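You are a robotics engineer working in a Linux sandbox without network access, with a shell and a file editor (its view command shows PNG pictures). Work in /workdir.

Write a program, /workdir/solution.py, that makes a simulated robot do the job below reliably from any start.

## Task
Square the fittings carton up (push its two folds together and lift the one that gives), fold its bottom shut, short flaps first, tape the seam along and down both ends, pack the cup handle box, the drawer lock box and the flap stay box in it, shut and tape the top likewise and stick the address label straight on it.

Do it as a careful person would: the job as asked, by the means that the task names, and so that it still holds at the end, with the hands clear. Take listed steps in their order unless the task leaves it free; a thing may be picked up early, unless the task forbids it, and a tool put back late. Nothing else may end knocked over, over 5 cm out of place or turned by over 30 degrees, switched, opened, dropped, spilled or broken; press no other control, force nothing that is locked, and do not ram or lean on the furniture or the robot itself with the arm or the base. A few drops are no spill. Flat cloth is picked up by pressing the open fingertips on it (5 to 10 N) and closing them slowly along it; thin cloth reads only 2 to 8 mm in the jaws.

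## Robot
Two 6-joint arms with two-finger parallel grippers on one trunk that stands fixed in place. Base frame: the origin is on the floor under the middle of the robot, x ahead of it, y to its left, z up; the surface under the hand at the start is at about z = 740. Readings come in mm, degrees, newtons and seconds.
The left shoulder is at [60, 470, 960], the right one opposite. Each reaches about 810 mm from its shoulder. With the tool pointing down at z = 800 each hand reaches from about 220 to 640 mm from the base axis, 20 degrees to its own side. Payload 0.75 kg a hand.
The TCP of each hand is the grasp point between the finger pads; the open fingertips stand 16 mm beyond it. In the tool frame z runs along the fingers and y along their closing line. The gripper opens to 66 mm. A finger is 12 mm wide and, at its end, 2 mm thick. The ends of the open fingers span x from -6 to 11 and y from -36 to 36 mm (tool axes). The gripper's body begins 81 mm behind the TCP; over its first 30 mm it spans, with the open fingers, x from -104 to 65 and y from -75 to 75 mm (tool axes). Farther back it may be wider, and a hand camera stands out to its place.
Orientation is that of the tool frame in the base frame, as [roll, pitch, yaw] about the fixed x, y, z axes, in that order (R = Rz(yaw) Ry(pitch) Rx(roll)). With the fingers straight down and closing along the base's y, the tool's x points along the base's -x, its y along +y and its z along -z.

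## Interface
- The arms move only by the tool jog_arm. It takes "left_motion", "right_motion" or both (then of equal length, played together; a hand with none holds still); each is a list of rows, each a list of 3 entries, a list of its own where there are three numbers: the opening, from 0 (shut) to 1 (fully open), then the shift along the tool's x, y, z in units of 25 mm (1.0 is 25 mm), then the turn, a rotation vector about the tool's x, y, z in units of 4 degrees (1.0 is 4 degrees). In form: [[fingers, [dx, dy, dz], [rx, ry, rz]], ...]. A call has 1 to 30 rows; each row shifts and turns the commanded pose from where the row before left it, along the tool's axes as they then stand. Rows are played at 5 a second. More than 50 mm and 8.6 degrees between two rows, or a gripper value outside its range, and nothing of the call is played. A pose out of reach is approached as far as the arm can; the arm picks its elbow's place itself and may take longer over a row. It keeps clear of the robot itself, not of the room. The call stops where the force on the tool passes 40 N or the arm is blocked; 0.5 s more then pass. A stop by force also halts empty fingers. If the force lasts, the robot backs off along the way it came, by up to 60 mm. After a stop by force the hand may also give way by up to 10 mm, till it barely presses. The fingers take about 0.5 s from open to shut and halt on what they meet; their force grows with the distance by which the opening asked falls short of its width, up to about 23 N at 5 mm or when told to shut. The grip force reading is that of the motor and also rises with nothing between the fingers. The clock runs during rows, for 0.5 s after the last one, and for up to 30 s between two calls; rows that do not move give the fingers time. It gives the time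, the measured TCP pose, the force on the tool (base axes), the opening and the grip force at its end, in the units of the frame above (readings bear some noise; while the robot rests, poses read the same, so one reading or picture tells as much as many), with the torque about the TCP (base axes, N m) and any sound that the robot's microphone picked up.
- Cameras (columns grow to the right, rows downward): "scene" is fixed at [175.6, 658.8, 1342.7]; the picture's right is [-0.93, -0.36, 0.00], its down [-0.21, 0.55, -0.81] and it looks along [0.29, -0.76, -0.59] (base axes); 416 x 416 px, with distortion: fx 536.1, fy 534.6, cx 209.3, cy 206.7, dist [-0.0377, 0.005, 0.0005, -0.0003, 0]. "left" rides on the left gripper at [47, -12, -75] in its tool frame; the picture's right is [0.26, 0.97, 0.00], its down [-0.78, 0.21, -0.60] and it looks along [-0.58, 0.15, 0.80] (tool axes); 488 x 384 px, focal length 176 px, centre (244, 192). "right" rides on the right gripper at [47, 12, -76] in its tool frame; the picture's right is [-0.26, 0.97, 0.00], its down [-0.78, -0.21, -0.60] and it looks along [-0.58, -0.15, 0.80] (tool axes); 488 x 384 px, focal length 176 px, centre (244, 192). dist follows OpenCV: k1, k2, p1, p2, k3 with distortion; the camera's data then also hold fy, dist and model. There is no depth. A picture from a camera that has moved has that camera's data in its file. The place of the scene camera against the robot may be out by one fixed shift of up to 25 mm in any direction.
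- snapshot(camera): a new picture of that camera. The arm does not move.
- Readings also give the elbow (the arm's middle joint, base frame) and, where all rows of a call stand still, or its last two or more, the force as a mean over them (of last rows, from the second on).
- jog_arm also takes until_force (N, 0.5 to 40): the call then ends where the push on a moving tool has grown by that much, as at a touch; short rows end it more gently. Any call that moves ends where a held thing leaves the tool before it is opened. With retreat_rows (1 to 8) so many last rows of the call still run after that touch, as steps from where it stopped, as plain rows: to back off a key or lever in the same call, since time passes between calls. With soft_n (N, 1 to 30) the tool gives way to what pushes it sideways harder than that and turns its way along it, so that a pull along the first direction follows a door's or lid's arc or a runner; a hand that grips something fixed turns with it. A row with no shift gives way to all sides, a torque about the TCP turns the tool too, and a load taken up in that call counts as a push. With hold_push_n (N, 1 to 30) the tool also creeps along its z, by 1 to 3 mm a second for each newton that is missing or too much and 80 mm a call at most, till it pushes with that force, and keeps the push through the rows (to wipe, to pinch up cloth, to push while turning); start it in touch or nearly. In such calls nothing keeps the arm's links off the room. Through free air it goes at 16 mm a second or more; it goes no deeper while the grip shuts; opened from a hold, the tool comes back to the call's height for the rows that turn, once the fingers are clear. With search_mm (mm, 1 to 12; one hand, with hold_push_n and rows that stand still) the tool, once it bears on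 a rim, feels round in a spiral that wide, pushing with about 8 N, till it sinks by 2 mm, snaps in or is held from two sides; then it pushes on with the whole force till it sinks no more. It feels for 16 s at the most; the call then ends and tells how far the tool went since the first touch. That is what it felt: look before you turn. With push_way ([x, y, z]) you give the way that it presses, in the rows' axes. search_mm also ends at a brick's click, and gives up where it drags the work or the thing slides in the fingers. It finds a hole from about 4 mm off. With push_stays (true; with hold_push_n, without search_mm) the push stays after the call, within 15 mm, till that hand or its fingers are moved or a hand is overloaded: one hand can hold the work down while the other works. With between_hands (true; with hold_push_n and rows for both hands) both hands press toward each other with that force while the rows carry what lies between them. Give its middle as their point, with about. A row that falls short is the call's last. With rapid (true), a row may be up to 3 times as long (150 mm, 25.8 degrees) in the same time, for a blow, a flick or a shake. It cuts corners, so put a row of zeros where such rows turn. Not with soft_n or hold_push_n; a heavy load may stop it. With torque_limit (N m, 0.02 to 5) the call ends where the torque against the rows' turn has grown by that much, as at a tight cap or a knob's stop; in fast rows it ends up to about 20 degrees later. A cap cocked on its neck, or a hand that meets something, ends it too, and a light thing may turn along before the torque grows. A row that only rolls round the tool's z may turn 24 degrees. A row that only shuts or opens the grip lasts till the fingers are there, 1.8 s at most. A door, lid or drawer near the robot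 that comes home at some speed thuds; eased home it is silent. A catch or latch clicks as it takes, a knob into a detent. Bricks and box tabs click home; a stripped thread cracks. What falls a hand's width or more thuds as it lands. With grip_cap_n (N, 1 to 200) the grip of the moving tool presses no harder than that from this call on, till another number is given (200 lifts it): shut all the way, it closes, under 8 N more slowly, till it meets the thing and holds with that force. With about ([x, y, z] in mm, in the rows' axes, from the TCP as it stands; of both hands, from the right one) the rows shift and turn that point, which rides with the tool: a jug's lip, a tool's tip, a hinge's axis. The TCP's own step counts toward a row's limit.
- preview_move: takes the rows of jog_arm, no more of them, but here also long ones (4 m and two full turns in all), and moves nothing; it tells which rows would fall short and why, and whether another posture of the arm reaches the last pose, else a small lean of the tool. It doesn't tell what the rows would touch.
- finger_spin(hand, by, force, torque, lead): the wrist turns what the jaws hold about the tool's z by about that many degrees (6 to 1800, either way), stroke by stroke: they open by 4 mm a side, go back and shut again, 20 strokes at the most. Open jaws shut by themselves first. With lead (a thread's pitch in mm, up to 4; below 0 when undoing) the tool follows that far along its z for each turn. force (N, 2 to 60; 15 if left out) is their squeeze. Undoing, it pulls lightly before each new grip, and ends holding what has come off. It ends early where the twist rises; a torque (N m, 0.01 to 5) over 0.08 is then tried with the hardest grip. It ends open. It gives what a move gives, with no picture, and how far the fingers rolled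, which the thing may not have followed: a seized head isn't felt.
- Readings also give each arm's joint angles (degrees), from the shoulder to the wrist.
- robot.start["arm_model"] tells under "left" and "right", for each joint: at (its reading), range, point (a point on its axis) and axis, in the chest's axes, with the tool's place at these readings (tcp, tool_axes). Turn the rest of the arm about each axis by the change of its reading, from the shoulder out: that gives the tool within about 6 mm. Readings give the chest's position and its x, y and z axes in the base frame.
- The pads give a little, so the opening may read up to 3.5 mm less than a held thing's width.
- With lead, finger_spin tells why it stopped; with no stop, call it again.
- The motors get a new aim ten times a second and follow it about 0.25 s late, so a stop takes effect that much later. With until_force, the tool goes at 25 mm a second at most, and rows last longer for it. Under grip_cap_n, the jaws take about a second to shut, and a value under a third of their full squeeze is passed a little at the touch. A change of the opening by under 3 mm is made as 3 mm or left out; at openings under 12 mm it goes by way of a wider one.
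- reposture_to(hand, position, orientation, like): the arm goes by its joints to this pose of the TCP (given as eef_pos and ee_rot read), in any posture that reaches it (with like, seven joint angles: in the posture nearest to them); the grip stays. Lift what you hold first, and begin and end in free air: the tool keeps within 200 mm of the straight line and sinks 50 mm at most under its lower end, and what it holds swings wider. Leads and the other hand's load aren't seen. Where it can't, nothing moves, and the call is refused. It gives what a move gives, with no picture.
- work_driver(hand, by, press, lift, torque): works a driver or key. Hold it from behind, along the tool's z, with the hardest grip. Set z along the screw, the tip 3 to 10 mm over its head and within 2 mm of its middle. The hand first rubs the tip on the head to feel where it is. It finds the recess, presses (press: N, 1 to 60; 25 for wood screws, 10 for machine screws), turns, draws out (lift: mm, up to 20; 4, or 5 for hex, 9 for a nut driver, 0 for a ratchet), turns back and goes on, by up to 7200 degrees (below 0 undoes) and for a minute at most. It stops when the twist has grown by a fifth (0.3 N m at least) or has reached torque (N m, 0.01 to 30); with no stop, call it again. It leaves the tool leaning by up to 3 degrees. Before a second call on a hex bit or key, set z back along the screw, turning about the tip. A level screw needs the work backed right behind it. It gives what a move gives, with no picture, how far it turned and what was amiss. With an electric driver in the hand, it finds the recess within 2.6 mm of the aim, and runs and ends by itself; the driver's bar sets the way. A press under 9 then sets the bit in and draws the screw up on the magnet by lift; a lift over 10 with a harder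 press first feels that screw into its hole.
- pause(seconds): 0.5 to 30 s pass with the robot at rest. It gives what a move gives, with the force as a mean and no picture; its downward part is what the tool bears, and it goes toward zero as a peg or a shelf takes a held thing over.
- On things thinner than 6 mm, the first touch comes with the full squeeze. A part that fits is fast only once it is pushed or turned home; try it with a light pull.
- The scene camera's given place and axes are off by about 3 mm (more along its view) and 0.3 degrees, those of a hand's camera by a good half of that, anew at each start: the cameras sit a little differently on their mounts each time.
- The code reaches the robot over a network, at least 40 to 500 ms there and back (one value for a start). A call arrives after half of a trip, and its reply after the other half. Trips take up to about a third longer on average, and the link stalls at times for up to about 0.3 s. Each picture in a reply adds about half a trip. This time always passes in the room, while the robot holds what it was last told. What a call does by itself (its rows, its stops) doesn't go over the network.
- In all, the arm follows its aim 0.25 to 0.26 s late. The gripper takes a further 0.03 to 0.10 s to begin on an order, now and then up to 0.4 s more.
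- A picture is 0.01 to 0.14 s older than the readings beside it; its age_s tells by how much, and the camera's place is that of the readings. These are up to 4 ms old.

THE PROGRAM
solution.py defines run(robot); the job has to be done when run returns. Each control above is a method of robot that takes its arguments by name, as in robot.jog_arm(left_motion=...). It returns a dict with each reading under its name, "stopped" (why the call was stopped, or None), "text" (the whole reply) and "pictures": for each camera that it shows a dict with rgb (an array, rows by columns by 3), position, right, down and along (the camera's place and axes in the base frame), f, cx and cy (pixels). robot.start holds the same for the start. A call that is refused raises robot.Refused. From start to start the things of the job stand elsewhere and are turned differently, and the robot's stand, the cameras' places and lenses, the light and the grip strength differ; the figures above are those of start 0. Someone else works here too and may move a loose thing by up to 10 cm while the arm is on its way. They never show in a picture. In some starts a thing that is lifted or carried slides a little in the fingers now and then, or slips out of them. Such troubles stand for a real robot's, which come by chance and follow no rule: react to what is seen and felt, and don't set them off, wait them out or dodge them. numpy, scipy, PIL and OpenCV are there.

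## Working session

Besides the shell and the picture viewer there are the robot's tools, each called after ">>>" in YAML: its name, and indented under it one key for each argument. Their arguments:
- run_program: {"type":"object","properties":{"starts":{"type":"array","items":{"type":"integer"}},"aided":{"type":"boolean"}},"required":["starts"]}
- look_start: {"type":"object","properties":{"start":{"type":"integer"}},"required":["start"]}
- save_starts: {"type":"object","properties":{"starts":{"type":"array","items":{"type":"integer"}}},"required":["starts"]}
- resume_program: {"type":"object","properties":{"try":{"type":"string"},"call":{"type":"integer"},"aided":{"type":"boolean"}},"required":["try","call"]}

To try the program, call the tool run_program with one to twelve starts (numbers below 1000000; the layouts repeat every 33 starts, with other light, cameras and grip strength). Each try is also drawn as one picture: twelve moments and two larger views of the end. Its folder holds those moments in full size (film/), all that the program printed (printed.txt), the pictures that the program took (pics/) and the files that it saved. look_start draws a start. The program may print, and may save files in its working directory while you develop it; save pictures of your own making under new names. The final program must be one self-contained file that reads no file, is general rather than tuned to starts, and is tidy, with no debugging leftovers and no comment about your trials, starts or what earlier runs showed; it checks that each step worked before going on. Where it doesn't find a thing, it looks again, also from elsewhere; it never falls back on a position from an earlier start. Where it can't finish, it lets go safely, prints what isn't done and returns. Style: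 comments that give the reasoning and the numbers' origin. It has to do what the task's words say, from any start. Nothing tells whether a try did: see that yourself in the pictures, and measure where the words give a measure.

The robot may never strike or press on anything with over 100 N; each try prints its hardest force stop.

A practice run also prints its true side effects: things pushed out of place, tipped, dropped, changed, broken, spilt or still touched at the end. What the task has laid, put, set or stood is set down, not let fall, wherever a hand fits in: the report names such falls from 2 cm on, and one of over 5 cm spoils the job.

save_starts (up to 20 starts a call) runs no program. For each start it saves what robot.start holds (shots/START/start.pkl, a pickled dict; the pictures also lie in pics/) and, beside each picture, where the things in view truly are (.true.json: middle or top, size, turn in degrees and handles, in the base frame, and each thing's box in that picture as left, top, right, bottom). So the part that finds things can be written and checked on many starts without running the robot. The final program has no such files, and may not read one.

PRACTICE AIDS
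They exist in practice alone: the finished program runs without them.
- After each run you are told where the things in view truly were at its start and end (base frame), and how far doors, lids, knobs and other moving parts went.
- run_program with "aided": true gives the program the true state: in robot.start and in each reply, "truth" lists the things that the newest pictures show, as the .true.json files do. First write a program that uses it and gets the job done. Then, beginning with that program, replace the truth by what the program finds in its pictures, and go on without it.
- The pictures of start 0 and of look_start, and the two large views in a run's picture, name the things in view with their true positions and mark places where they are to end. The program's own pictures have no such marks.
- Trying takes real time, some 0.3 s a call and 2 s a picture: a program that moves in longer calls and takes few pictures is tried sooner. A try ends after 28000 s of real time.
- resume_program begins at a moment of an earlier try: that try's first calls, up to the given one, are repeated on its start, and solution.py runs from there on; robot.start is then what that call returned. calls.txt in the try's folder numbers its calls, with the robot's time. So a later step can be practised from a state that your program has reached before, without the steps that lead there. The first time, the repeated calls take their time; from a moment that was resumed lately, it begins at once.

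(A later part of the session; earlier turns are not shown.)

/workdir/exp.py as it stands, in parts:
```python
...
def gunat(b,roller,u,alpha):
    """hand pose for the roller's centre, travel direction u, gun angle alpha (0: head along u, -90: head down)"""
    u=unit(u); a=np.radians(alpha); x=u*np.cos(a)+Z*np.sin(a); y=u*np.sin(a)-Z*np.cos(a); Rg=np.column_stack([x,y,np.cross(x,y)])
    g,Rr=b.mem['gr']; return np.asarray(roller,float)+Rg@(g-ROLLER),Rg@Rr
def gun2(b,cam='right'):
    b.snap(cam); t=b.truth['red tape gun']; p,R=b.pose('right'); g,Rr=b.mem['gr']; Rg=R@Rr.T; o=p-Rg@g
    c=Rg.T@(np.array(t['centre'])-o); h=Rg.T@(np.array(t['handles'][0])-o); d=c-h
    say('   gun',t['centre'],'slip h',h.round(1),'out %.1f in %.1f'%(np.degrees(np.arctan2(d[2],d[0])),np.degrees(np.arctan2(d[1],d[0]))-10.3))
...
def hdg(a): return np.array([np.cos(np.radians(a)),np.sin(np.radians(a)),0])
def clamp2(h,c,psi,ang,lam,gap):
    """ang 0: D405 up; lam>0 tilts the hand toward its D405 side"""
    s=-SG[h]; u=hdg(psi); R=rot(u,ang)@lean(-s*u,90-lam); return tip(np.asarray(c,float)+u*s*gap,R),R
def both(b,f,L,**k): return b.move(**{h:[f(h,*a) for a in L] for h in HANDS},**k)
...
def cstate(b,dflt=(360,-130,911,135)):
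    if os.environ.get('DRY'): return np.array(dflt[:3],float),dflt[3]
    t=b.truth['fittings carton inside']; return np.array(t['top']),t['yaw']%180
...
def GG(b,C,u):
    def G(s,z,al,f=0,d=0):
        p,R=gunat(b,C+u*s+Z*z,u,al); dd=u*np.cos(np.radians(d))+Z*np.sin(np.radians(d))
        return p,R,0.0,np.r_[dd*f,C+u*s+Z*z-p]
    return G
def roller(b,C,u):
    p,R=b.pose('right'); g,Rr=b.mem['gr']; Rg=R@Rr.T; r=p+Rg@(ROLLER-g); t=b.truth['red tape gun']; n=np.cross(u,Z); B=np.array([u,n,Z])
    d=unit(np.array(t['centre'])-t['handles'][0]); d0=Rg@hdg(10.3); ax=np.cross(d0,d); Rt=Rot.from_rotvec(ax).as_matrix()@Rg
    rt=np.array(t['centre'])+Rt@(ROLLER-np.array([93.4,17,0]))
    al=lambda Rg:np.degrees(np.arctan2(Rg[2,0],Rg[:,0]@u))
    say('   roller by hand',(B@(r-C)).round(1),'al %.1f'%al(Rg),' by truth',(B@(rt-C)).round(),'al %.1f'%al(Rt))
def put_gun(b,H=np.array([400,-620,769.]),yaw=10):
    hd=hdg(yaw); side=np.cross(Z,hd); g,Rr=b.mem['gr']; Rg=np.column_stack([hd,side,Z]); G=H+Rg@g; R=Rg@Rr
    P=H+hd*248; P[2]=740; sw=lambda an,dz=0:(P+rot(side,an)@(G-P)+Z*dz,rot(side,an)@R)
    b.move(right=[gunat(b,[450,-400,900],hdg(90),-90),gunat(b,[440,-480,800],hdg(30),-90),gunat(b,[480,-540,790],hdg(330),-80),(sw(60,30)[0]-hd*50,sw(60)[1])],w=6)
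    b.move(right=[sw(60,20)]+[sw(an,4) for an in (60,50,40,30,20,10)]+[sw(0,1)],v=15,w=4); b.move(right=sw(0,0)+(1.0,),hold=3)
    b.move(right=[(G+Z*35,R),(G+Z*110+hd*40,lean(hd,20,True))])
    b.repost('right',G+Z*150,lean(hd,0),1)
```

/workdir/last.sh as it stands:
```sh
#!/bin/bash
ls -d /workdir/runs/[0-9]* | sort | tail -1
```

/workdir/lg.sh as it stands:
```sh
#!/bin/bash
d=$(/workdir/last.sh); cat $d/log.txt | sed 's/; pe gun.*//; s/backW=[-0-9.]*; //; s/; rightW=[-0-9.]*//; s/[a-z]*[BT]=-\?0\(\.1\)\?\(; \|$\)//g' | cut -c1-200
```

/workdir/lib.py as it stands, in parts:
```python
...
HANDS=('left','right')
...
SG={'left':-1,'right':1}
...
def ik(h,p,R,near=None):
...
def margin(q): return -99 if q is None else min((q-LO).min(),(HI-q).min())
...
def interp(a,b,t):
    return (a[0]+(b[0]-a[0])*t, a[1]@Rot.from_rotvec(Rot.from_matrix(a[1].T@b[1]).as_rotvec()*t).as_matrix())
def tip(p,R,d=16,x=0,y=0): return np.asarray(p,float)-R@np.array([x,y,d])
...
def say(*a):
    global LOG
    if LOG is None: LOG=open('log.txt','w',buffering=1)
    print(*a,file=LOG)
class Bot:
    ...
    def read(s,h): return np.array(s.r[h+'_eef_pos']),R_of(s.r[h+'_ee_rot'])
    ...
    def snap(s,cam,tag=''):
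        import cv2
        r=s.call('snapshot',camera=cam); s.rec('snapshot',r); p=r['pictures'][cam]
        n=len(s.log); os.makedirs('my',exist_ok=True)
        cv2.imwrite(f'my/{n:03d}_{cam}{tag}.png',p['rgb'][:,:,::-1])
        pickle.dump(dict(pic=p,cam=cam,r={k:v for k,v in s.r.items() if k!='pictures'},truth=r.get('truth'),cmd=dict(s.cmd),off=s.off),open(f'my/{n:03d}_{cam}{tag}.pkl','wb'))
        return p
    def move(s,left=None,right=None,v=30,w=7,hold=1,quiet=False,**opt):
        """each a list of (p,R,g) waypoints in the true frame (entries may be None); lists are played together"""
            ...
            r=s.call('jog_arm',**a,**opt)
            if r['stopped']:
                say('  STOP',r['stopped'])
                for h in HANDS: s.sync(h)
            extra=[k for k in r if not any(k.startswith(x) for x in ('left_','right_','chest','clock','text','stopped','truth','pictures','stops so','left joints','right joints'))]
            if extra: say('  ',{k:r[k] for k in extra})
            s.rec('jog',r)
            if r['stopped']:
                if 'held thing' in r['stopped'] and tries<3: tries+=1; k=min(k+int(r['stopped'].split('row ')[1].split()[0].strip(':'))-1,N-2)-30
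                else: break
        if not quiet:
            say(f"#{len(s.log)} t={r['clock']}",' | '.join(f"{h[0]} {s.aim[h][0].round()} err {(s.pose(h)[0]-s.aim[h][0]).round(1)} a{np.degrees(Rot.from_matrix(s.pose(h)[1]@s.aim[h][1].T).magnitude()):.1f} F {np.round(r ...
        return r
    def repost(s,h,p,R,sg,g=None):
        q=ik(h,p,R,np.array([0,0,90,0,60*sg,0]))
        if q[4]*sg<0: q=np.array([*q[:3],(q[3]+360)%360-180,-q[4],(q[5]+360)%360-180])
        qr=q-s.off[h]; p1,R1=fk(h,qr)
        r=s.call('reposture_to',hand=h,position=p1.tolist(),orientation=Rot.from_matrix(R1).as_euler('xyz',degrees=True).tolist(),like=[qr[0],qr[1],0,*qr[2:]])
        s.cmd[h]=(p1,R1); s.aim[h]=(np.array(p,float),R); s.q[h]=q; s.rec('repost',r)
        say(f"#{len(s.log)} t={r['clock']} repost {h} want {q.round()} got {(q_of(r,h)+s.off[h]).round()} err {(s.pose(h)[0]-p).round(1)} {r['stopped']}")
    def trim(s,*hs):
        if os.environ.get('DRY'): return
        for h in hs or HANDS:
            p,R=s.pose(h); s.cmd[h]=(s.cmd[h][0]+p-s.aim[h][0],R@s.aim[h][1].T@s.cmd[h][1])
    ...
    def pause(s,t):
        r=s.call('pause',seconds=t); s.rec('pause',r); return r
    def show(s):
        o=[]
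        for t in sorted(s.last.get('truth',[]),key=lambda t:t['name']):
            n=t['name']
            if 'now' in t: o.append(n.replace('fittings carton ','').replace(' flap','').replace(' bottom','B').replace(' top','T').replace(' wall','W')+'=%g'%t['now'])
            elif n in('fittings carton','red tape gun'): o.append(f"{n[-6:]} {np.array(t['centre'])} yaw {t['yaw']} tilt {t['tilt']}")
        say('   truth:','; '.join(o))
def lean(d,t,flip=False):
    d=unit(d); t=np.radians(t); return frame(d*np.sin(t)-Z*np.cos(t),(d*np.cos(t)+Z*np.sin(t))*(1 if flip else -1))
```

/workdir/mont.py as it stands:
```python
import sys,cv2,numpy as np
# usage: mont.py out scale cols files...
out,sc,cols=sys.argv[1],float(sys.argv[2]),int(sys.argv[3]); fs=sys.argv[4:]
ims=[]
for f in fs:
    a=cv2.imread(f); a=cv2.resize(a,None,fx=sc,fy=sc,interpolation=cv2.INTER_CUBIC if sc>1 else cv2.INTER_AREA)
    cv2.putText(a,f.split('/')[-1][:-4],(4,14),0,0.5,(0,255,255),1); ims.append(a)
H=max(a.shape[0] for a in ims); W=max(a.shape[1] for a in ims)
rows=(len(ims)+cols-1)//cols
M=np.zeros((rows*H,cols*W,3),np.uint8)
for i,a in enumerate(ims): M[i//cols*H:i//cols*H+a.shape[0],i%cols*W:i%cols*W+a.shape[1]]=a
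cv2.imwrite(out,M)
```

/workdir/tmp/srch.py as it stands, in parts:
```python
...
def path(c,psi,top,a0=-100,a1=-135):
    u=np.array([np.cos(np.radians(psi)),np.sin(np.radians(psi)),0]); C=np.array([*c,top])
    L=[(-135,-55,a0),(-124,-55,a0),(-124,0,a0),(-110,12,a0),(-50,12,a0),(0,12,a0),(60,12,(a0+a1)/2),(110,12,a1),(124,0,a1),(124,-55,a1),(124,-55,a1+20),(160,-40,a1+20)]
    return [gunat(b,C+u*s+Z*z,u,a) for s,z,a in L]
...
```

```bash
cd /workdir && sed -i "s/if 'held thing' in r\['stopped'\] and tries<3:/if 'held thing' in r['stopped'] and tries<3 and min(r[h+'_opening'] for h in W)>3:/" lib.py && cat > solution.py <<'E'
import sys; sys.path.insert(0,'/workdir')
from exp import *
def run(robot):
    b=Bot(robot,'040',158)
    c,psi=np.array([349,-117]),133; u=hdg(psi); n=hdg(psi-90); C=np.array([c[0],c[1],920.5])
    b.move(left=(b.aim['left'][0]+[0,60,80],None))
    gun2(b,'right'); b.pause(20); gun2(b,'right')
    A=b.aim['right']; B=gunat(b,[450,-400,900],hdg(90),-90)
    for t in np.linspace(0.2,1,5):
        r=b.move(right=interp(A,B,t),w=6); gun2(b,'right')
        if r['right_opening']<10: return
    for k in range(4):
        for P in (A,B):
            r=b.move(right=P,w=6); gun2(b,'right')
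            if r['right_opening']<10: return
E
python3 dry.py 27 040 158
```

```text
dry lines 29
```

>>> resume_program:
  try: "runs/040_start27"
  call: 158
  aided: true

```text
start 27: the program ran to its end; ended at 389 s after 30 calls; force stops 0; side effects: carton gun is still touched; picture: runs/042_start27/film.png
truly, at the start (base frame, mm): fittings carton middle [380.0, -155.0, 742.0], turned -90.0 degrees; cup handle box middle [277.0, 168.0, 761.0], turned 119.0 degrees; fittings carton inside top [335.0, -155.0, 818.0], turned -90.0 degrees; drawer lock box middle [398.0, 225.0, 760.0], turned -78.0 degrees; flap stay box middle [404.0, 70.0, 757.0], turned -167.0 degrees; address label middle [505.0, 140.0, 815.0], turned -90.0 degrees; fittings carton back wall middle [380.0, -305.0, 751.0], turned to 178.0 degrees (shut 90.0, open 0.0); fittings carton back bottom flap middle [291.0, -305.0, 751.0], turned to 0.0 degrees (shut 90.0, open 0.0); fittings carton left wall middle [380.0, -120.0, 748.0], turned to 2.0 degrees (shut 90.0, open 0.0); fittings carton front bottom flap middle [291.0, -155.0, 742.0], turned to 0.0 degrees (shut 90.0, open 0.0); fittings carton left bottom flap middle [295.0, -120.0, 748.0], turned to 0.0 degrees (shut 90.0, open 0.0); fittings carton back top flap middle [469.0, -305.0, 751.0], turned to 0.0 degrees (shut 90.0, open 0.0); fittings carton front top flap middle [469.0, -155.0, 742.0], turned to 0.0 degrees (shut 90.0, open 0.0); fittings carton left top flap middle [465.0, -120.0, 748.0], turned to 0.0 degrees (shut 90.0, open 0.0); label feeder middle [531.0, 140.0, 777.0], turned -90.0 degrees; leaflet middle [739.0, -230.0, 873.0], turned -90.0 degrees
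truly, at the end (base frame, mm): fittings carton middle [293.0, -169.0, 866.0], turned -47.0 degrees; cup handle box middle [252.0, 399.0, 761.0], turned 90.0 degrees; fittings carton inside top [349.0, -117.0, 911.0], turned -47.0 degrees; flap stay box middle [339.0, 347.0, 757.0], turned -180.0 degrees; address label middle [505.0, 140.0, 815.0], turned -90.0 degrees; red tape gun middle [454.0, -449.0, 1039.0], turned 46.0 degrees; fittings carton back bottom flap middle [380.0, -93.0, 917.0], turned to 90.3 degrees (shut 90.0, open 0.0); fittings carton left bottom flap middle [299.0, -65.0, 913.0], turned to 90.0 degrees (shut 90.0, open 0.0); fittings carton back wall middle [408.0, -67.0, 866.0], turned to 91.5 degrees (shut 90.0, open 0.0); fittings carton left wall middle [274.0, -37.0, 866.0], turned to 88.5 degrees (shut 90.0, open 0.0); fittings carton front bottom flap middle [321.0, -143.0, 917.0], turned to 90.2 degrees (shut 90.0, open 0.0); fittings carton back top flap middle [408.0, -67.0, 778.0], turned to 0.4 degrees (shut 90.0, open 0.0); fittings carton left top flap middle [274.0, -37.0, 782.0], turned to -0.0 degrees (shut 90.0, open 0.0); fittings carton front top flap middle [294.0, -169.0, 778.0], turned to 1.8 degrees (shut 90.0, open 0.0); label feeder middle [531.0, 140.0, 777.0], turned -90.0 degrees; leaflet middle [739.0, -230.0, 873.0], turned -90.0 degrees
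truly, parts that move: fittings carton back wall turns from 90 (shut) to 0 (open) degrees: 178 at the start, 91.5 to 178 on the way, 91.5 at the end; fittings carton back bottom flap turns from 90 (shut) to 0 (open) degrees: 0 at the start, 0 to 90.3 on the way, 90.3 at the end; fittings carton left wall turns from 90 (shut) to 0 (open) degrees: 2 at the start, 2 to 88.5 on the way, 88.5 at the end; fittings carton front bottom flap turns from 90 (shut) to 0 (open) degrees: 0 at the start, 0 to 90.2 on the way, 90.2 at the end; fittings carton left bottom flap turns from 90 (shut) to 0 (open) degrees: 0 at the start, 0 to 90 on the way, 90 at the end; fittings carton back top flap turns from 90 (shut) to 0 (open) degrees: 0 at the start, 0 to 0.4 on the way, 0.4 at the end; fittings carton front top flap turns from 90 (shut) to 0 (open) degrees: 0 at the start, 0 to 1.8 on the way, 1.8 at the end; fittings carton left top flap turns from 90 (shut) to 0 (open) degrees: 0 at the start, 0 to 0 on the way, -0 at the end
```

```bash
cd /workdir && ./lg.sh
```

```text
#159 t=342.2 l [ 378.    6. 1014.] err [ 1.4  0.8 -1.3] a0.7 F [ 4. -3.  0.] o 0.0
   gun [501.0, -279.0, 1115.0] slip h [0.2 4.9 2.5] out -2.7 in -1.8
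   gun [502.0, -279.0, 1116.0] slip h [0.2 5.2 2.7] out -2.6 in -1.8
#163 t=364.1 r [ 485. -295. 1163.] err [ 0.8 -1.4 -0.7] a0.4 F [ 4.  2. -2.] o 21.8
   gun [493.0, -314.0, 1097.0] slip h [0.8 4.4 2.2] out -3.3 in -1.6
#165 t=365.4 r [ 478. -329. 1149.] err [ 0.5 -0.3 -0.1] a0.3 F [ 4.  1. -3.] o 21.8
   gun [483.0, -348.0, 1083.0] slip h [1.2 4.2 1.4] out -2.5 in -1.4
#167 t=366.7 r [ 471. -364. 1134.] err [ 1.5  0.3 -0.4] a0.5 F [ 3.  1. -3.] o 21.8
   gun [474.0, -381.0, 1069.0] slip h [0.8 4.2 1.4] out -2.9 in -2.0
#169 t=367.9 r [ 464. -398. 1120.] err [ 0.9  0.7 -0.1] a0.7 F [ 4.  2. -2.] o 21.8
   gun [465.0, -415.0, 1054.0] slip h [2.  3.2 0.6] out -3.1 in -1.2
#171 t=369.2 r [ 457. -432. 1106.] err [ 0.4  0.9 -0.5] a0.8 F [ 3.  1. -2.] o 21.8
   gun [455.0, -448.0, 1040.0] slip h [ 1.5  2.  -0.5] out -2.6 in -1.1
#173 t=371.7 r [ 492. -260. 1177.] err [-1.2 -0.1  2.6] a0.4 F [-3. -1. -6.] o 21.8
   gun [501.0, -277.0, 1115.0] slip h [-0.   4.9  3. ] out -3.4 in -1.7
#175 t=374.2 r [ 457. -432. 1106.] err [ 0.5 -0.5 -0.2] a0.9 F [ 3.  1. -3.] o 21.8
   gun [455.0, -449.0, 1040.0] slip h [ 1.8  2.6 -0.4] out -2.6 in -1.5
#177 t=376.7 r [ 492. -260. 1177.] err [-1.8 -0.1  2.6] a0.2 F [-3. -1. -8.] o 21.8
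   gun [500.0, -278.0, 1115.0] slip h [0.1 5.4 2.7] out -2.9 in -1.7
#179 t=379.2 r [ 457. -432. 1106.] err [ 0.4  0.4 -0.1] a0.8 F [ 4.  1. -3.] o 21.8
   gun [455.0, -448.0, 1040.0] slip h [ 1.8  2.6 -0.5] out -2.6 in -1.7
#181 t=381.6 r [ 492. -260. 1177.] err [-1.3 -0.5  2. ] a0.3 F [-3. -1. -8.] o 21.8
   gun [500.0, -278.0, 1114.0] slip h [0.5 4.7 2.7] out -2.8 in -1.6
#183 t=384.1 r [ 457. -432. 1106.] err [ 0.2 -0.5 -1.1] a0.7 F [ 4.  1. -4.] o 21.8
   gun [454.0, -449.0, 1039.0] slip h [1.9 1.7 0.2] out -2.6 in -1.2
#185 t=386.6 r [ 492. -260. 1177.] err [-1.2  0.6  2.1] a0.2 F [-3. -1. -7.] o 21.8
   gun [500.0, -277.0, 1114.0] slip h [0.6 4.8 2.9] out -2.9 in -1.7
#187 t=389.1 r [ 457. -432. 1106.] err [-0.3  0.4 -1.2] a0.6 F [ 5.  1. -3.] o 21.8
   gun [454.0, -449.0, 1039.0] slip h [ 1.8  2.6 -0.2] out -2.7 in -1.2
```

```bash
cd /workdir
cat runs/035_start27/solution.py runs/036_start27/solution.py | grep -v import
```

```text
def run(robot):
    b=Bot(robot,'034',121)
    c,psi=cstate(b,(355,-115,911,135)); u=hdg(psi); n=hdg(psi-90); say(c,psi); C=np.array([c[0],c[1],920.5])
    RL=lean(-u,40)
    def L(z,f=0,s=80): return tip(C+u*s+Z*z,RL),RL,1.0,-Z*f
    b.move(left=L(65)); b.trim('left'); b.move(left=[L(40,5),L(20,12),L(3,14)],v=8); b.show()
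    def G(s,z,al,f=0,d=0):
        p,R=gunat(b,C+u*s+Z*z,u,al); dd=u*np.cos(np.radians(d))+Z*np.sin(np.radians(d))
        return p,R,0.0,np.r_[dd*f,C+u*s+Z*z-p]
    b.move(right=G(-135,-55,-90),v=12); b.trim('right'); b.move(right=[G(-124,-55,-90),G(-124,-55,-90,6)],v=4,hold=3); b.show(); gun2(b,'scene')
    b.move(right=[G(-124,0,-90,6)]+[G(-112-12*np.cos(np.radians(a)),12*np.sin(np.radians(a)),-90,6,-a) for a in (30,60,90)],v=6); b.show(); gun2(b,'scene')
    b.move(right=[G(-20,12,-90,8,-90)],v=8); b.show(); gun2(b,'scene'); b.snap('left'); b.snap('right')
    b.move(left=[L(3,0),L(60),L(90,0,130)],v=10); b.snap('left'); b.snap('scene'); b.show()
def run(robot):
    b=Bot(robot,'035',135)
    c,psi=np.array([349,-116]),133; u=hdg(psi); n=hdg(psi-90); C=np.array([c[0],c[1],920.5]); G=GG(b,C,u)
    RL=lean(-hdg(70),55)
    def L(z,f=0,s=20,m=52): return tip(C+u*s+n*m+Z*z,RL),RL,0.0,-Z*f
    b.move(left=[L(90,0,100,90),L(25)]); b.trim('left'); b.move(left=[L(4,12)],v=8); b.snap('left')
    b.move(right=[G(40,12,-110,8,-90),G(112,12,-135,8,-90)],v=8,w=3); b.show(); gun2(b,'left')
    b.move(right=[G(112+12*np.cos(np.radians(a)),12*np.sin(np.radians(a)),-135,6,a-180) for a in (60,30,0)]+[G(124,-58,-135,6,180)],v=6); b.show(); gun2(b,'left'); b.snap('scene')
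    for al in (-128,-120,-110,-100):
        b.move(right=G(124+max(0,27.7*np.cos(np.radians(al+60))-12),-58,al,6,180),v=5,w=3); b.show()
    b.snap('scene'); b.snap('left')
    b.move(right=G(160,-58,-100),v=5); b.snap('scene'); b.snap('left'); b.show()
```

```bash
cd /workdir && cat >> exp.py <<'E'
def tape(b,c,psi,top,z0=-58):
    u=hdg(psi); n=hdg(psi-90); C=np.array([c[0],c[1],top]); G=GG(b,C,u); A=-150
    RL=lean(-u,40)
    def L(z,f=0,s=80): return tip(C+u*s+Z*z,RL),RL,1.0,-Z*f
    b.move(left=L(65)); b.trim('left'); b.move(left=[L(40,5),L(20,12),L(3,14)],v=8); b.show()
    b.move(right=G(-135,z0,-90),v=12); b.trim('right'); b.move(right=[G(-124,z0,-90),G(-124,z0,-90,11)],v=4,hold=2); roller(b,C,u)
    b.move(right=[G(-124,-12,-90,11)],v=8); roller(b,C,u)
    b.move(right=[G(-124,0,-90,9)]+[G(-112-12*np.cos(np.radians(a)),12*np.sin(np.radians(a)),-90,8,-a) for a in (30,60,90)]+[G(-20,12,-90,8,-90)],v=8); roller(b,C,u)
    RS=lean(-hdg(70),55)
    def S(z,f=0,s=20,m=52): return tip(C+u*s+n*m+Z*z,RS),RS,0.0,-Z*f
    b.move(left=[L(3,0),L(60),S(90,0,100,90),S(25)]); b.trim('left'); b.move(left=[S(4,12)],v=8)
    b.move(right=[G(30,12,-115,8,-90),G(80,12,A,8,-90)],v=16,w=4)
    b.move(right=[G(100,12,A,8,-90),G(122,10,A,6,-90),G(124,-8,A,9,180),G(124,z0,A,9,180)],v=5,w=3); roller(b,C,u)
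    for al in (-138,-130,-124,-116):
        r=b.move(right=G(124,z0,al,7,180),v=8,w=3)
        if 'snap' in r.get('heard',''): break
    b.move(right=[G(150,z0,al),G(160,50,-100),G(-170,50,-90)]); b.snap('scene')
    b.move(left=(b.aim['left'][0]+[0,60,80],None))
E
cat > solution.py <<'E'
import sys; sys.path.insert(0,'/workdir')
from exp import *
def run(robot):
    b=Bot(robot,'034',121)
    c,psi=np.array([349,-117]),133; u=hdg(psi); n=hdg(psi-90); C=np.array([c[0],c[1],920.5])
    tape(b,c,psi,920.5)
    put_gun(b); b.snap('right'); say(b.truth['red tape gun']); b.trim('right')
    R=lean(u,35)
    b.move(right=[(np.array([450,-400,1000.]),lean(Y,10)),(tip(C-u*190+Z*10,R),R)]); b.snap('right')
E
python3 dry.py 27 034 121
```

```text
dry lines 28
```

>>> resume_program:
  try: "runs/034_start27"
  call: 121
  aided: true

```text
start 27: the program ran to its end; ended at 355 s after 26 calls; force stops 0; side effects: none; picture: runs/043_start27/film.png
truly, at the start (base frame, mm): fittings carton middle [380.0, -155.0, 742.0], turned -90.0 degrees; cup handle box middle [277.0, 168.0, 761.0], turned 119.0 degrees; fittings carton inside top [335.0, -155.0, 818.0], turned -90.0 degrees; drawer lock box middle [398.0, 225.0, 760.0], turned -78.0 degrees; flap stay box middle [404.0, 70.0, 757.0], turned -167.0 degrees; address label middle [505.0, 140.0, 815.0], turned -90.0 degrees; fittings carton back wall middle [380.0, -305.0, 751.0], turned to 178.0 degrees (shut 90.0, open 0.0); fittings carton back bottom flap middle [291.0, -305.0, 751.0], turned to 0.0 degrees (shut 90.0, open 0.0); fittings carton left wall middle [380.0, -120.0, 748.0], turned to 2.0 degrees (shut 90.0, open 0.0); fittings carton front bottom flap middle [291.0, -155.0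, 742.0], turned to 0.0 degrees (shut 90.0, open 0.0); fittings carton left bottom flap middle [295.0, -120.0, 748.0], turned to 0.0 degrees (shut 90.0, open 0.0); fittings carton back top flap middle [469.0, -305.0, 751.0], turned to 0.0 degrees (shut 90.0, open 0.0); fittings carton front top flap middle [469.0, -155.0, 742.0], turned to 0.0 degrees (shut 90.0, open 0.0); fittings carton left top flap middle [465.0, -120.0, 748.0], turned to 0.0 degrees (shut 90.0, open 0.0); label feeder middle [531.0, 140.0, 777.0], turned -90.0 degrees; leaflet middle [739.0, -230.0, 873.0], turned -90.0 degrees
truly, at the end (base frame, mm): fittings carton middle [293.0, -169.0, 866.0], turned -47.0 degrees; cup handle box middle [252.0, 399.0, 761.0], turned 90.0 degrees; fittings carton inside top [349.0, -117.0, 911.0], turned -47.0 degrees; flap stay box middle [339.0, 347.0, 757.0], turned -180.0 degrees; address label middle [505.0, 140.0, 815.0], turned -90.0 degrees; fittings carton right wall middle [427.0, -200.0, 866.0], turned to 88.6 degrees (shut 90.0, open 0.0); fittings carton right bottom flap middle [401.0, -171.0, 913.0], turned to 90.0 degrees (shut 90.0, open 0.0); fittings carton back bottom flap middle [379.0, -93.0, 917.0], turned to 90.3 degrees (shut 90.0, open 0.0); fittings carton left bottom flap middle [299.0, -65.0, 913.0], turned to 90.0 degrees (shut 90.0, open 0.0); fittings carton back wall middle [407.0, -67.0, 866.0], turned to 91.4 degrees (shut 90.0, open 0.0); fittings carton right top flap middle [426.0, -200.0, 782.0], turned to -0.0 degrees (shut 90.0, open 0.0); fittings carton left wall middle [274.0, -36.0, 866.0], turned to 88.6 degrees (shut 90.0, open 0.0); fittings carton front bottom flap middle [321.0, -143.0, 917.0], turned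 to 90.3 degrees (shut 90.0, open 0.0); fittings carton back top flap middle [407.0, -67.0, 778.0], turned to 0.3 degrees (shut 90.0, open 0.0); fittings carton left top flap middle [274.0, -36.0, 782.0], turned to -0.0 degrees (shut 90.0, open 0.0); leaflet middle [739.0, -230.0, 873.0], turned -90.0 degrees
truly, parts that move: fittings carton back wall turns from 90 (shut) to 0 (open) degrees: 178 at the start, 91.2 to 178 on the way, 91.4 at the end; fittings carton back bottom flap turns from 90 (shut) to 0 (open) degrees: 0 at the start, 0 to 90.3 on the way, 90.3 at the end; fittings carton left wall turns from 90 (shut) to 0 (open) degrees: 2 at the start, 2 to 88.8 on the way, 88.6 at the end; fittings carton front bottom flap turns from 90 (shut) to 0 (open) degrees: 0 at the start, 0 to 90.3 on the way, 90.3 at the end; fittings carton left bottom flap turns from 90 (shut) to 0 (open) degrees: 0 at the start, 0 to 90.2 on the way, 90 at the end; fittings carton back top flap turns from 90 (shut) to 0 (open) degrees: 0 at the start, 0 to 0.3 on the way, 0.3 at the end; fittings carton front top flap turns from 90 (shut) to 0 (open) degrees: 0 at the start, 0 to 4.4 on the way, 2 at the end; fittings carton left top flap turns from 90 (shut) to 0 (open) degrees: 0 at the start, 0 to 0 on the way, -0 at the end
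```

```bash
cd /workdir && ./lg.sh; d=$(./last.sh); python3 mont.py tmp/m.png 1.2 3 $d/my/*.png
```

```text
#122 t=288.3 l [287. -51. 998.] err [ 0.6 -1.6 -3.5] a0.1 F [-1.  4.  0.] o 65.9
#123 t=291.1 l [287. -51. 936.] err [-1.3 -2.1 -0.2] a0.4 F [-4.  6. 25.] o 65.1
   truth: carton [ 290. -171.  866.] yaw -47.0 tilt 90; backB=90.3; frontB=90.3; frontT=4.3; leftB=90.1; leftW=88.7; rightB=90.1; 
#124 t=292.5 r [ 468. -235. 1069.] err [ 1.4 -0.3 -2.3] a0.6 F [ 5.  2. -4.] o 21.8
#125 t=294.3 r [ 461. -227. 1069.] err [-5.1  6.3 -1.9] a1.1 F [ 7. -2. -3.] o 22.6
   roller by hand [-112.1    0.1  -59.3] al -88.9  by truth [-128.   -1.  -60.] al -93.0
   {'heard': 'rip'}
#126 t=296.2 r [ 461. -227. 1115.] err [-7.4  7.4 -4. ] a1.7 F [ 5. -3. -6.] o 22.6
   roller by hand [-108.    -2.9  -14.9] al -88.5  by truth [-130.   -2.  -17.] al -93.9
   {'heard': 'rip, rip, snap, rip'}
#127 t=300.4 r [ 390. -151. 1139.] err [-4.4 -0.6 -2.6] a1.0 F [-0.  1.  0.] o 21.4
   roller by hand [-21.   -3.7   8.9] al -91.0  by truth [-20.  -5.   8.] al -89.5
#128 t=304.6 l [378. -55. 955.] err [-0.9 -2.2 -0.3] a0.7 F [-4.  4.  0.] o 0.0
#129 t=305.9 l [378. -55. 934.] err [-0.2 -2.4  0.6] a0.7 F [ 1. -0. 16.] o 0.0
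   {'heard': 'rip, rip, rip'}
#130 t=310.7 r [ 189.   65. 1064.] err [  0.9   0.5 -10.1] a1.4 F [ 2. -6. -0.] o 21.8
   {'heard': 'rip, rip, rip'}
#131 t=316.3 r [159.  97. 994.] err [ 8.  -1.  -6.2] a1.8 F [-3.  4. -2.] o 22.6
   roller by hand [114.8   4.7 -60.2] al -151.4  by truth [123.  -3. -70.] al -146.1
#132 t=318.3 r [ 180.   75. 1025.] err [ 9.2 -3.2 -8.3] a2.6 F [-3.  9. -5.] o 22.6
#133 t=319.8 r [ 196.   57. 1041.] err [ 3.9 -1.5 -4.1] a2.6 F [-4.  8. -2.] o 23.0
#134 t=321.2 r [ 209.   43. 1052.] err [-0.2 -0.6 -1.3] a2.2 F [-4. 10. -1.] o 22.6
#135 t=322.8 r [ 228.   23. 1062.] err [-4.6  0.5  3. ] a2.3 F [-4. 10.  1.] o 23.0
   {'heard': 'snap'}
#136 t=327.3 r [ 492. -260. 1177.] err [-1.5 -3.2  1.9] a0.6 F [-3. -1. -6.] o 21.8
#138 t=329.0 l [ 378.    5. 1014.] err [1.  0.  0.4] a0.4 F [ 3. -3. -2.] o 0.0
#140 t=338.5 r [ 506. -601.  970.] err [3.6 3.1 3.4] a1.7 F [-2.  1.  0.] o 17.6
#141 t=344.1 r [ 429. -615.  763.] err [ 9.2 11.3  0.7] a2.0 F [0. 1. 0.] o 16.8
#142 t=345.4 r [ 429. -615.  762.] err [10.3 10.1  2.3] a2.2 F [ 0. -0.  1.] o 65.9
#143 t=347.4 r [ 469. -608.  872.] err [5.5 4.9 2.1] a2.1 F [-2.  1. -2.] o 65.9
#144 t=350.2 repost right want [-21.  13. 102.   0.  65. -31.] got [-22.  14. 103.   0.  65. -32.] err [ -5.3   2.  -12.1] None
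{'name': 'red tape gun', 'centre': [575.0, -567.0, 769.0], 'size': [307.0, 125.0, 58.0], 'yaw': 11.0, 'tilt': 0, 'foot_top_z': [740.0, 798.0], 'handles': [[486.0, -602.0, 769.0]]}
#146 t=355.1 r [ 485. -263.  944.] err [ 1.5 -2.1  0.6] a1.6 F [-5. -2. -0.] o 65.9
```

View /workdir/tmp/m.png

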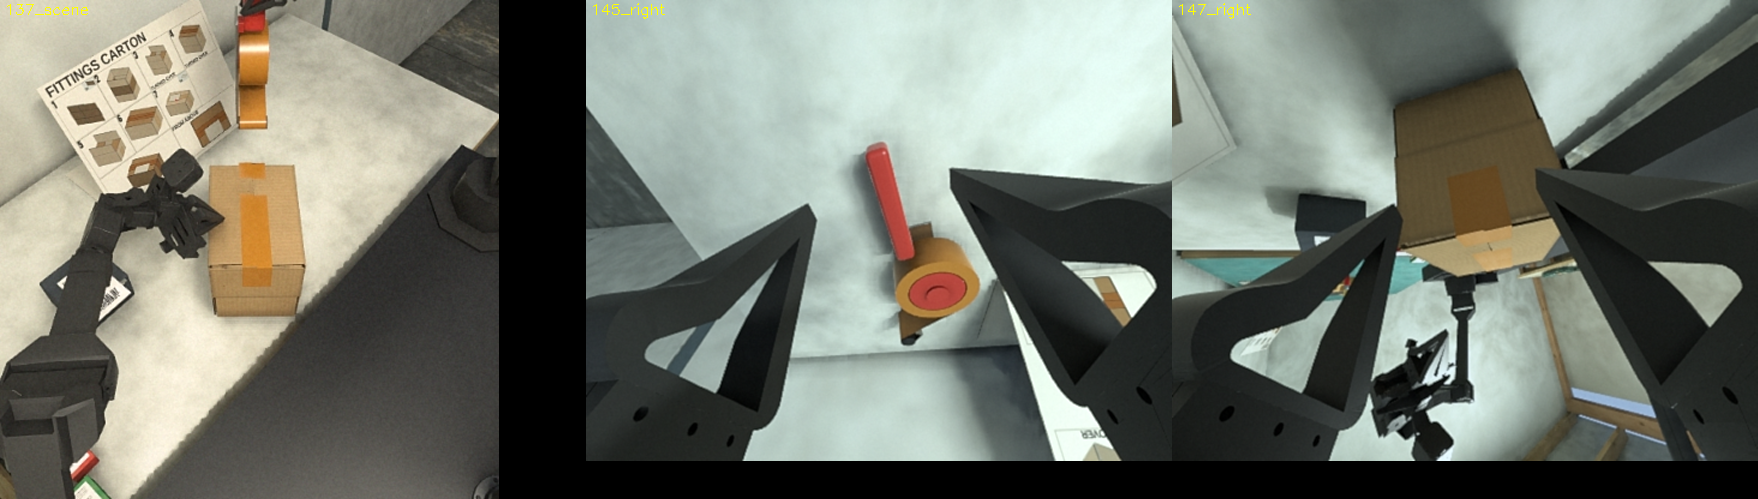

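```bash
cd /workdir
cat > solution.py <<'E'
import sys; sys.path.insert(0,'/workdir')
from exp import *
def run(robot):
    b=Bot(robot,'043',125)
    c,psi=np.array([349,-117]),133; u=hdg(psi); n=hdg(psi-90); C=np.array([c[0],c[1],920.5]); G=GG(b,C,u)
    def st(): roller(b,C,u)
    b.move(right=[G(-124,-20,-90,12)],v=8); st()
    for a in ((-124,-8,-90,10),(-124,-2,-90,6),(-124,6,-90,4),(-122,14,-90,4),(-114,14,-90,3,-45),(-108,12,-90,8,-80),(-80,12,-90,8,-90)):
        b.move(right=[G(*a)],v=4); st()
    b.snap('left')
    b.move(right=[G(-20,12,-90,8,-90)],v=8); st()
    b.move(left=(b.aim['left'][0]+[-30,30,80],None,1.0))
    b.move(right=[G(10,12,-130,8,-90)],v=8); st(); b.snap('scene')
E
python3 dry.py 27 043 125
```

```text
dry lines 21
```

>>> resume_program:
  try: "runs/043_start27"
  call: 125
  aided: true

```text
start 27: the program ran to its end; ended at 315 s after 13 calls; force stops 0; side effects: carton gun is still touched; picture: runs/044_start27/film.png
truly, at the start (base frame, mm): fittings carton middle [380.0, -155.0, 742.0], turned -90.0 degrees; cup handle box middle [277.0, 168.0, 761.0], turned 119.0 degrees; fittings carton inside top [335.0, -155.0, 818.0], turned -90.0 degrees; drawer lock box middle [398.0, 225.0, 760.0], turned -78.0 degrees; flap stay box middle [404.0, 70.0, 757.0], turned -167.0 degrees; address label middle [505.0, 140.0, 815.0], turned -90.0 degrees; fittings carton back wall middle [380.0, -305.0, 751.0], turned to 178.0 degrees (shut 90.0, open 0.0); fittings carton back bottom flap middle [291.0, -305.0, 751.0], turned to 0.0 degrees (shut 90.0, open 0.0); fittings carton left wall middle [380.0, -120.0, 748.0], turned to 2.0 degrees (shut 90.0, open 0.0); fittings carton front bottom flap middle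 [291.0, -155.0, 742.0], turned to 0.0 degrees (shut 90.0, open 0.0); fittings carton left bottom flap middle [295.0, -120.0, 748.0], turned to 0.0 degrees (shut 90.0, open 0.0); fittings carton back top flap middle [469.0, -305.0, 751.0], turned to 0.0 degrees (shut 90.0, open 0.0); fittings carton front top flap middle [469.0, -155.0, 742.0], turned to 0.0 degrees (shut 90.0, open 0.0); fittings carton left top flap middle [465.0, -120.0, 748.0], turned to 0.0 degrees (shut 90.0, open 0.0); label feeder middle [531.0, 140.0, 777.0], turned -90.0 degrees; leaflet middle [739.0, -230.0, 873.0], turned -90.0 degrees
truly, at the end (base frame, mm): fittings carton middle [290.0, -166.0, 866.0], turned -47.0 degrees; fittings carton inside top [347.0, -114.0, 911.0], turned -47.0 degrees; drawer lock box middle [448.0, 346.0, 760.0], turned 1.0 degrees; flap stay box middle [339.0, 347.0, 757.0], turned -180.0 degrees; address label middle [505.0, 140.0, 815.0], turned -90.0 degrees; red tape gun middle [346.0, -116.0, 1078.0], turned -51.0 degrees; fittings carton left bottom flap middle [297.0, -62.0, 913.0], turned to 90.1 degrees (shut 90.0, open 0.0); fittings carton left wall middle [272.0, -33.0, 866.0], turned to 88.5 degrees (shut 90.0, open 0.0); fittings carton back bottom flap middle [377.0, -90.0, 917.0], turned to 90.3 degrees (shut 90.0, open 0.0); fittings carton front bottom flap middle [318.0, -140.0, 917.0], turned to 90.3 degrees (shut 90.0, open 0.0); fittings carton back wall middle [405.0, -64.0, 866.0], turned to 91.5 degrees (shut 90.0, open 0.0); fittings carton left top flap middle [272.0, -33.0, 782.0], turned to -0.0 degrees (shut 90.0, open 0.0); fittings carton front top flap middle [291.0, -165.0, 778.0], turned to 1.4 degrees (shut 90.0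, open 0.0); label feeder middle [531.0, 140.0, 777.0], turned -90.0 degrees
truly, parts that move: fittings carton back wall turns from 90 (shut) to 0 (open) degrees: 178 at the start, 91.2 to 178 on the way, 91.5 at the end; fittings carton back bottom flap turns from 90 (shut) to 0 (open) degrees: 0 at the start, 0 to 90.3 on the way, 90.3 at the end; fittings carton left wall turns from 90 (shut) to 0 (open) degrees: 2 at the start, 2 to 88.8 on the way, 88.5 at the end; fittings carton front bottom flap turns from 90 (shut) to 0 (open) degrees: 0 at the start, 0 to 90.3 on the way, 90.3 at the end; fittings carton left bottom flap turns from 90 (shut) to 0 (open) degrees: 0 at the start, 0 to 90.1 on the way, 90.1 at the end; fittings carton back top flap turns from 90 (shut) to 0 (open) degrees: 0 at the start, 0 to 0 on the way, 0 at the end; fittings carton front top flap turns from 90 (shut) to 0 (open) degrees: 0 at the start, 0 to 4.4 on the way, 1.4 at the end; fittings carton left top flap turns from 90 (shut) to 0 (open) degrees: 0 at the start, 0 to 0 on the way, -0 at the end
```

```bash
cd /workdir && ./lg.sh; d=$(./last.sh); python3 mont.py tmp/m.png 1.5 3 $d/my/*.png
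```

```text
   {'heard': 'rip'}
#126 t=296.0 r [ 461. -227. 1107.] err [-7.4  7.5 -5.2] a1.6 F [ 5. -5. -6.] o 23.0
   roller by hand [-108.    -2.1  -24.2] al -88.5  by truth [-131.   -1.  -26.] al -94.3
   {'heard': 'rip'}
#127 t=297.4 r [ 461. -227. 1119.] err [-7.4  8.4 -4.1] a1.5 F [ 4. -3. -7.] o 23.0
   roller by hand [-107.8   -0.9  -11.3] al -88.6  by truth [-129.    0.  -13.] al -93.9
#128 t=298.6 r [ 461. -227. 1125.] err [-6.6  7.3 -2.6] a1.6 F [ 2. -1. -5.] o 22.6
   roller by hand [-108.6   -0.4   -3.6] al -88.5  by truth [-128.    3.   -6.] al -93.3
#129 t=299.7 r [ 461. -227. 1133.] err [-5.5  5.4 -0.1] a1.4 F [ 1.  1. -5.] o 21.8
   roller by hand [-111.3    0.6    6.7] al -88.6  by truth [-119.    5.    6.] al -90.0
#130 t=301.1 r [ 459. -225. 1141.] err [-6.9  6.7  0.1] a2.1 F [ 0. -0. -6.] o 21.8
   roller by hand [-104.7    0.    15.5] al -87.9  by truth [-108.    6.   15.] al -87.7
#131 t=302.3 r [ 454. -219. 1141.] err [-2.3  3.3 -3.2] a1.1 F [ 4.  2. -3.] o 21.8
   roller by hand [-106.1    0.1   11.5] al -88.9  by truth [-108.    5.   11.] al -88.6
   {'heard': 'rip'}
#132 t=303.4 r [ 450. -215. 1139.] err [-0.8 -1.3 -3.4] a0.6 F [4. 2. 4.] o 21.8
   roller by hand [-107.2   -2.     8.8] al -89.7  by truth [-109.    3.    8.] al -89.5
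   {'heard': 'rip'}
#133 t=305.8 r [ 431. -194. 1139.] err [ 0.5 -4.  -3.4] a0.7 F [3. 0. 5.] o 21.8
   roller by hand [-85.5  -2.9   8.2] al -90.6  by truth [-88.   1.   9.] al -90.4
   {'heard': 'rip, rip'}
#135 t=308.3 r [ 390. -151. 1139.] err [ 0.1 -3.8 -3.7] a1.1 F [2. 1. 5.] o 21.8
   roller by hand [-26.4  -3.4   7.8] al -91.0  by truth [-28.  -2.   9.] al -90.3
#136 t=309.9 l [ 257.  -21. 1016.] err [ 0.3 -0.1 -2. ] a0.6 F [ 1. -3. -0.] o 65.9
   {'right hand out of reach, approached as far as the arm can': 'row 20 (row 20: the arm would meet the other arm; short by 8.0 mm and 2.0 degrees)'}
#137 t=314.5 r [ 274.  -26. 1111.] err [ 48.  -42.7   9. ] a11.2 F [  4. -18.   7.] o 21.4
   roller by hand [-28.3   5.    7.9] al -122.3  by truth [-32.  -0.  11.] al -122.2
```

View /workdir/tmp/m.png

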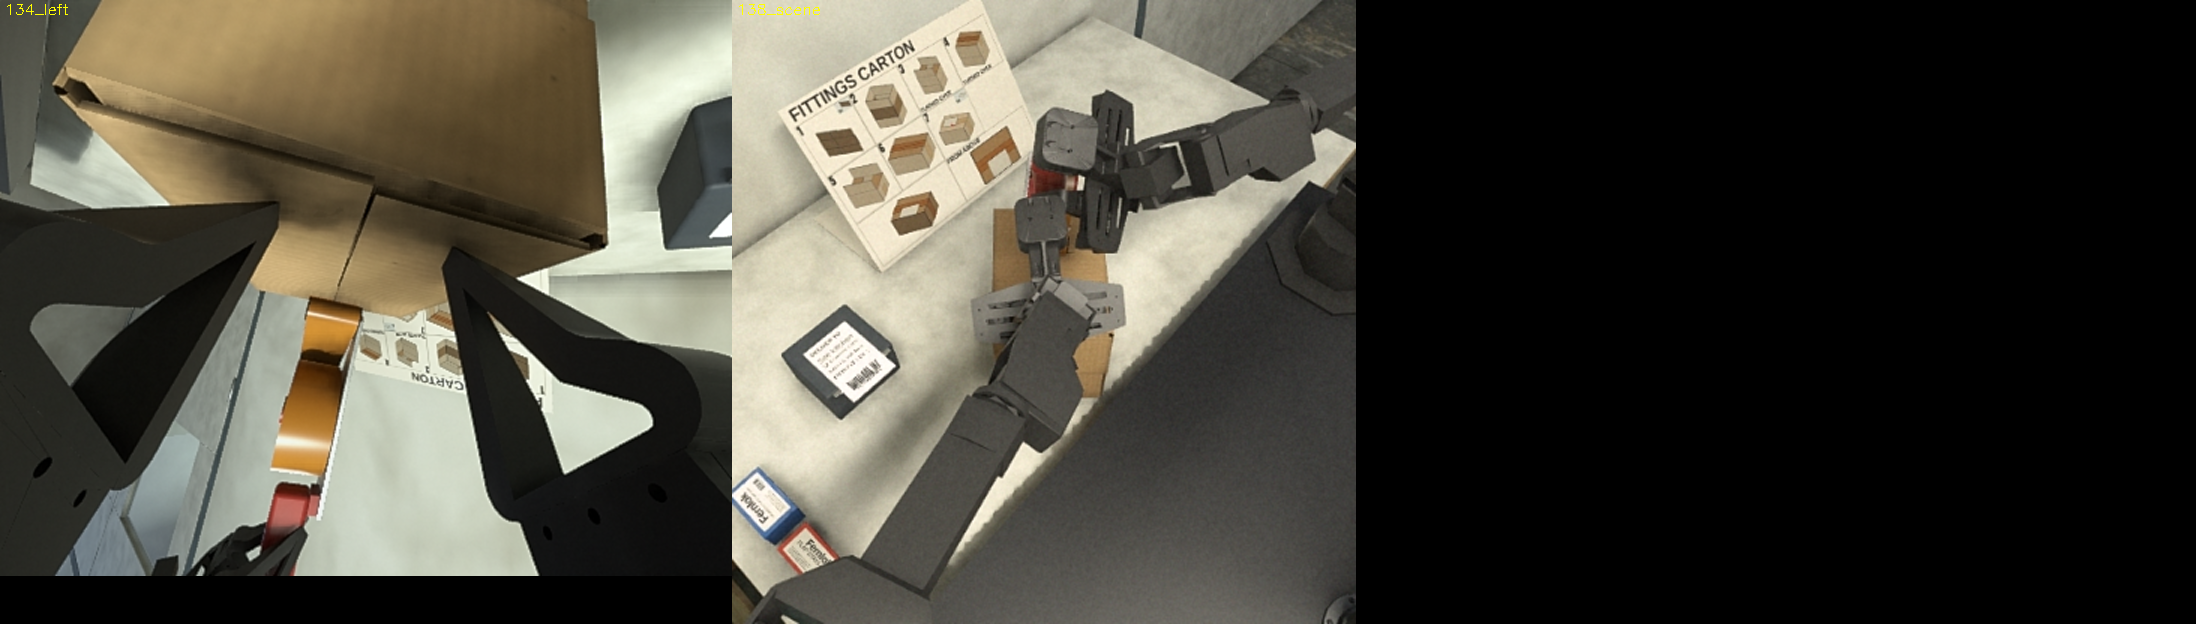

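```bash
cd /workdir && python3 - <<'E'
import re
s=open('exp.py').read()
a=s.index("    b.move(right=[G(-124,-12,-90,11)]"); e=s.index("    RS=lean(-hdg(70),55)")
s=s[:a]+"""    b.move(right=[G(-124,-20,-90,12),G(-124,-8,-90,10)],v=8)
    b.move(right=[G(*a) for a in ((-124,-2,-90,5),(-124,6,-90,3),(-122,15,-90,2),(-113,14,-90,2,-45),(-108,12,-90,8,-80))],v=4,hold=0)
    b.move(right=[G(-20,12,-90,8,-90)],v=10); roller(b,C,u)
"""+s[e:]
s+='''
def flip_path(c0,psi0,c1,psi1,sg,e=22,l0=-15,l1=15,N=12,zc=895):
    L=[]
    for k in range(N+1):
        t=k/N; s=np.clip((t-0.15)/0.85,0,1)
        z=np.interp(t,[0,.1,.8,1],[866-e+25,zc,zc,794+e+30])
        L.append((np.r_[np.array(c0)+(np.array(c1)-c0)*s,z],psi0+(psi1-psi0)*s,sg*179*(1-t),l0+(l1-l0)*t))
    return L
'''
open('exp.py','w').write(s)
E
cat > tmp/k4.py <<'E'
import sys; sys.path.insert(0,'/workdir')
from exp import *
for sg in (1,-1):
  for l0,l1 in ((-15,15),(-30,25),(0,0)):
    L=flip_path((349,-117),133,(300,0),90,sg,l0=l0,l1=l1)
    for h in HANDS:
        for br in (1,-1):
            q=None; m=99; lo=99; Q=[]
            for a in L:
                p,R=clamp2(h,*a,112)
                if q is None:
                    q=ik(h,p,R)
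                    if q is None: break
                    if q[4]*br<0: q=np.array([*q[:3],(q[3]+360)%360-180,-q[4],(q[5]+360)%360-180])
                else:
                    q1=ik(h,p,R,q)
                    if q1 is None: m=-99; break
                    if np.abs(q1-q).max()>60: m=-50
                    q=q1
                m=min(m,margin(q)); lo=min(lo,abs(q[4])); Q.append(q)
            if m>-10 and Q: print(sg,l0,l1,h,br,'margin',round(m),'q5',round(lo),Q[0].round(),Q[-1].round())
E
python3 tmp/k4.py
```

```text
1 -15 15 left -1 margin 16 q5 50 [ 79.  32. 118.  42. -50. 159.] [ 32.  30. 134. -63. -67.  15.]
1 -15 15 right 1 margin 10 q5 67 [ 13.  52.  73.  60. 104.  46.] [  32.   30.  134.  117.   67. -165.]
1 -30 25 left -1 margin 28 q5 30 [ 77.  26. 114.  62. -30. 137.] [ 34.  23. 134. -68. -54.  24.]
1 -30 25 right 1 margin 19 q5 54 [15. 44. 77. 51. 95. 49.] [  34.   23.  134.  112.   54. -156.]
1 0 0 left -1 margin 8 q5 69 [ 79.  41. 117.  34. -72. 167.] [ 31.  42. 132. -60. -87.   6.]
1 0 0 right 1 margin 1 q5 85 [ 12.  60.  68.  70. 113.  46.] [  31.   42.  132.  120.   87. -174.]
-1 -15 15 right -1 margin -8 q5 67 [  13.   53.   72. -120. -105. -131.] [ 32.  30. 134. -63. -67.  15.]
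-1 -30 25 right -1 margin -8 q5 54 [  15.   45.   76. -130.  -96. -129.] [ 34.  23. 134. -68. -54.  24.]
-1 0 0 right -1 margin -9 q5 85 [  12.   60.   68. -110. -113. -132.] [ 31.  42. 132. -60. -87.   6.]
```

```bash
cd /workdir && cat >> exp.py <<'E'
def flip(b,c0,psi0,c1,psi1,F=15):
    L=flip_path(c0,psi0,c1,psi1,1,l0=-30,l1=25,zc=925)
    def P(h,c,psi,ang,lam,gap,f=0): return clamp2(h,c,psi,ang,lam,gap)+(1.0,hdg(psi)*SG[h]*f)
    s=(np.r_[c0,844.],psi0,179,-30); e=(np.r_[c1,816.],psi1,0,25)
    for h,br in(('left',-1),('right',1)):
        p,R=clamp2(h,s[0]+Z*90,*s[1:],160); b.repost(h,p,R,br)
    both(b,P,[s+(135,)]); b.trim(); both(b,P,[s+(114,)],v=8); both(b,P,[s+(112,F)],hold=2); b.snap('scene'); b.show()
    both(b,P,[a+(112,F) for a in L[:7]],v=15,w=6); b.snap('scene'); b.show()
    both(b,P,[a+(112,F) for a in L[7:]],v=15,w=6); b.snap('scene'); b.show()
    both(b,P,[e+(112,F)],v=6); b.show(); both(b,P,[e+(112,0),e+(130,0),(e[0]+Z*100,)+e[1:]+(170,0)],v=15); b.snap('scene'); b.show()
E
cat > solution.py <<'E'
import sys; sys.path.insert(0,'/workdir')
from exp import *
def run(robot):
    b=Bot(robot,'034',121)
    c,psi=np.array([349,-117]),133; u=hdg(psi); n=hdg(psi-90); C=np.array([c[0],c[1],920.5])
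    tape(b,c,psi,920.5)
    put_gun(b); b.snap('right'); say(b.truth['red tape gun']); b.trim('right')
    R=lean(u,35)
    b.move(right=[(np.array([450,-400,1000.]),lean(Y,10)),(tip(C-u*190+Z*30,R),R)],left=(None,None,1.0)); b.snap('right')
    c,psi=cstate(b,(349,-117,911,133))
    flip(b,c[:2],psi,(300,0),90)
E
python3 dry.py 27 034 121
```

```text
dry lines 42
```

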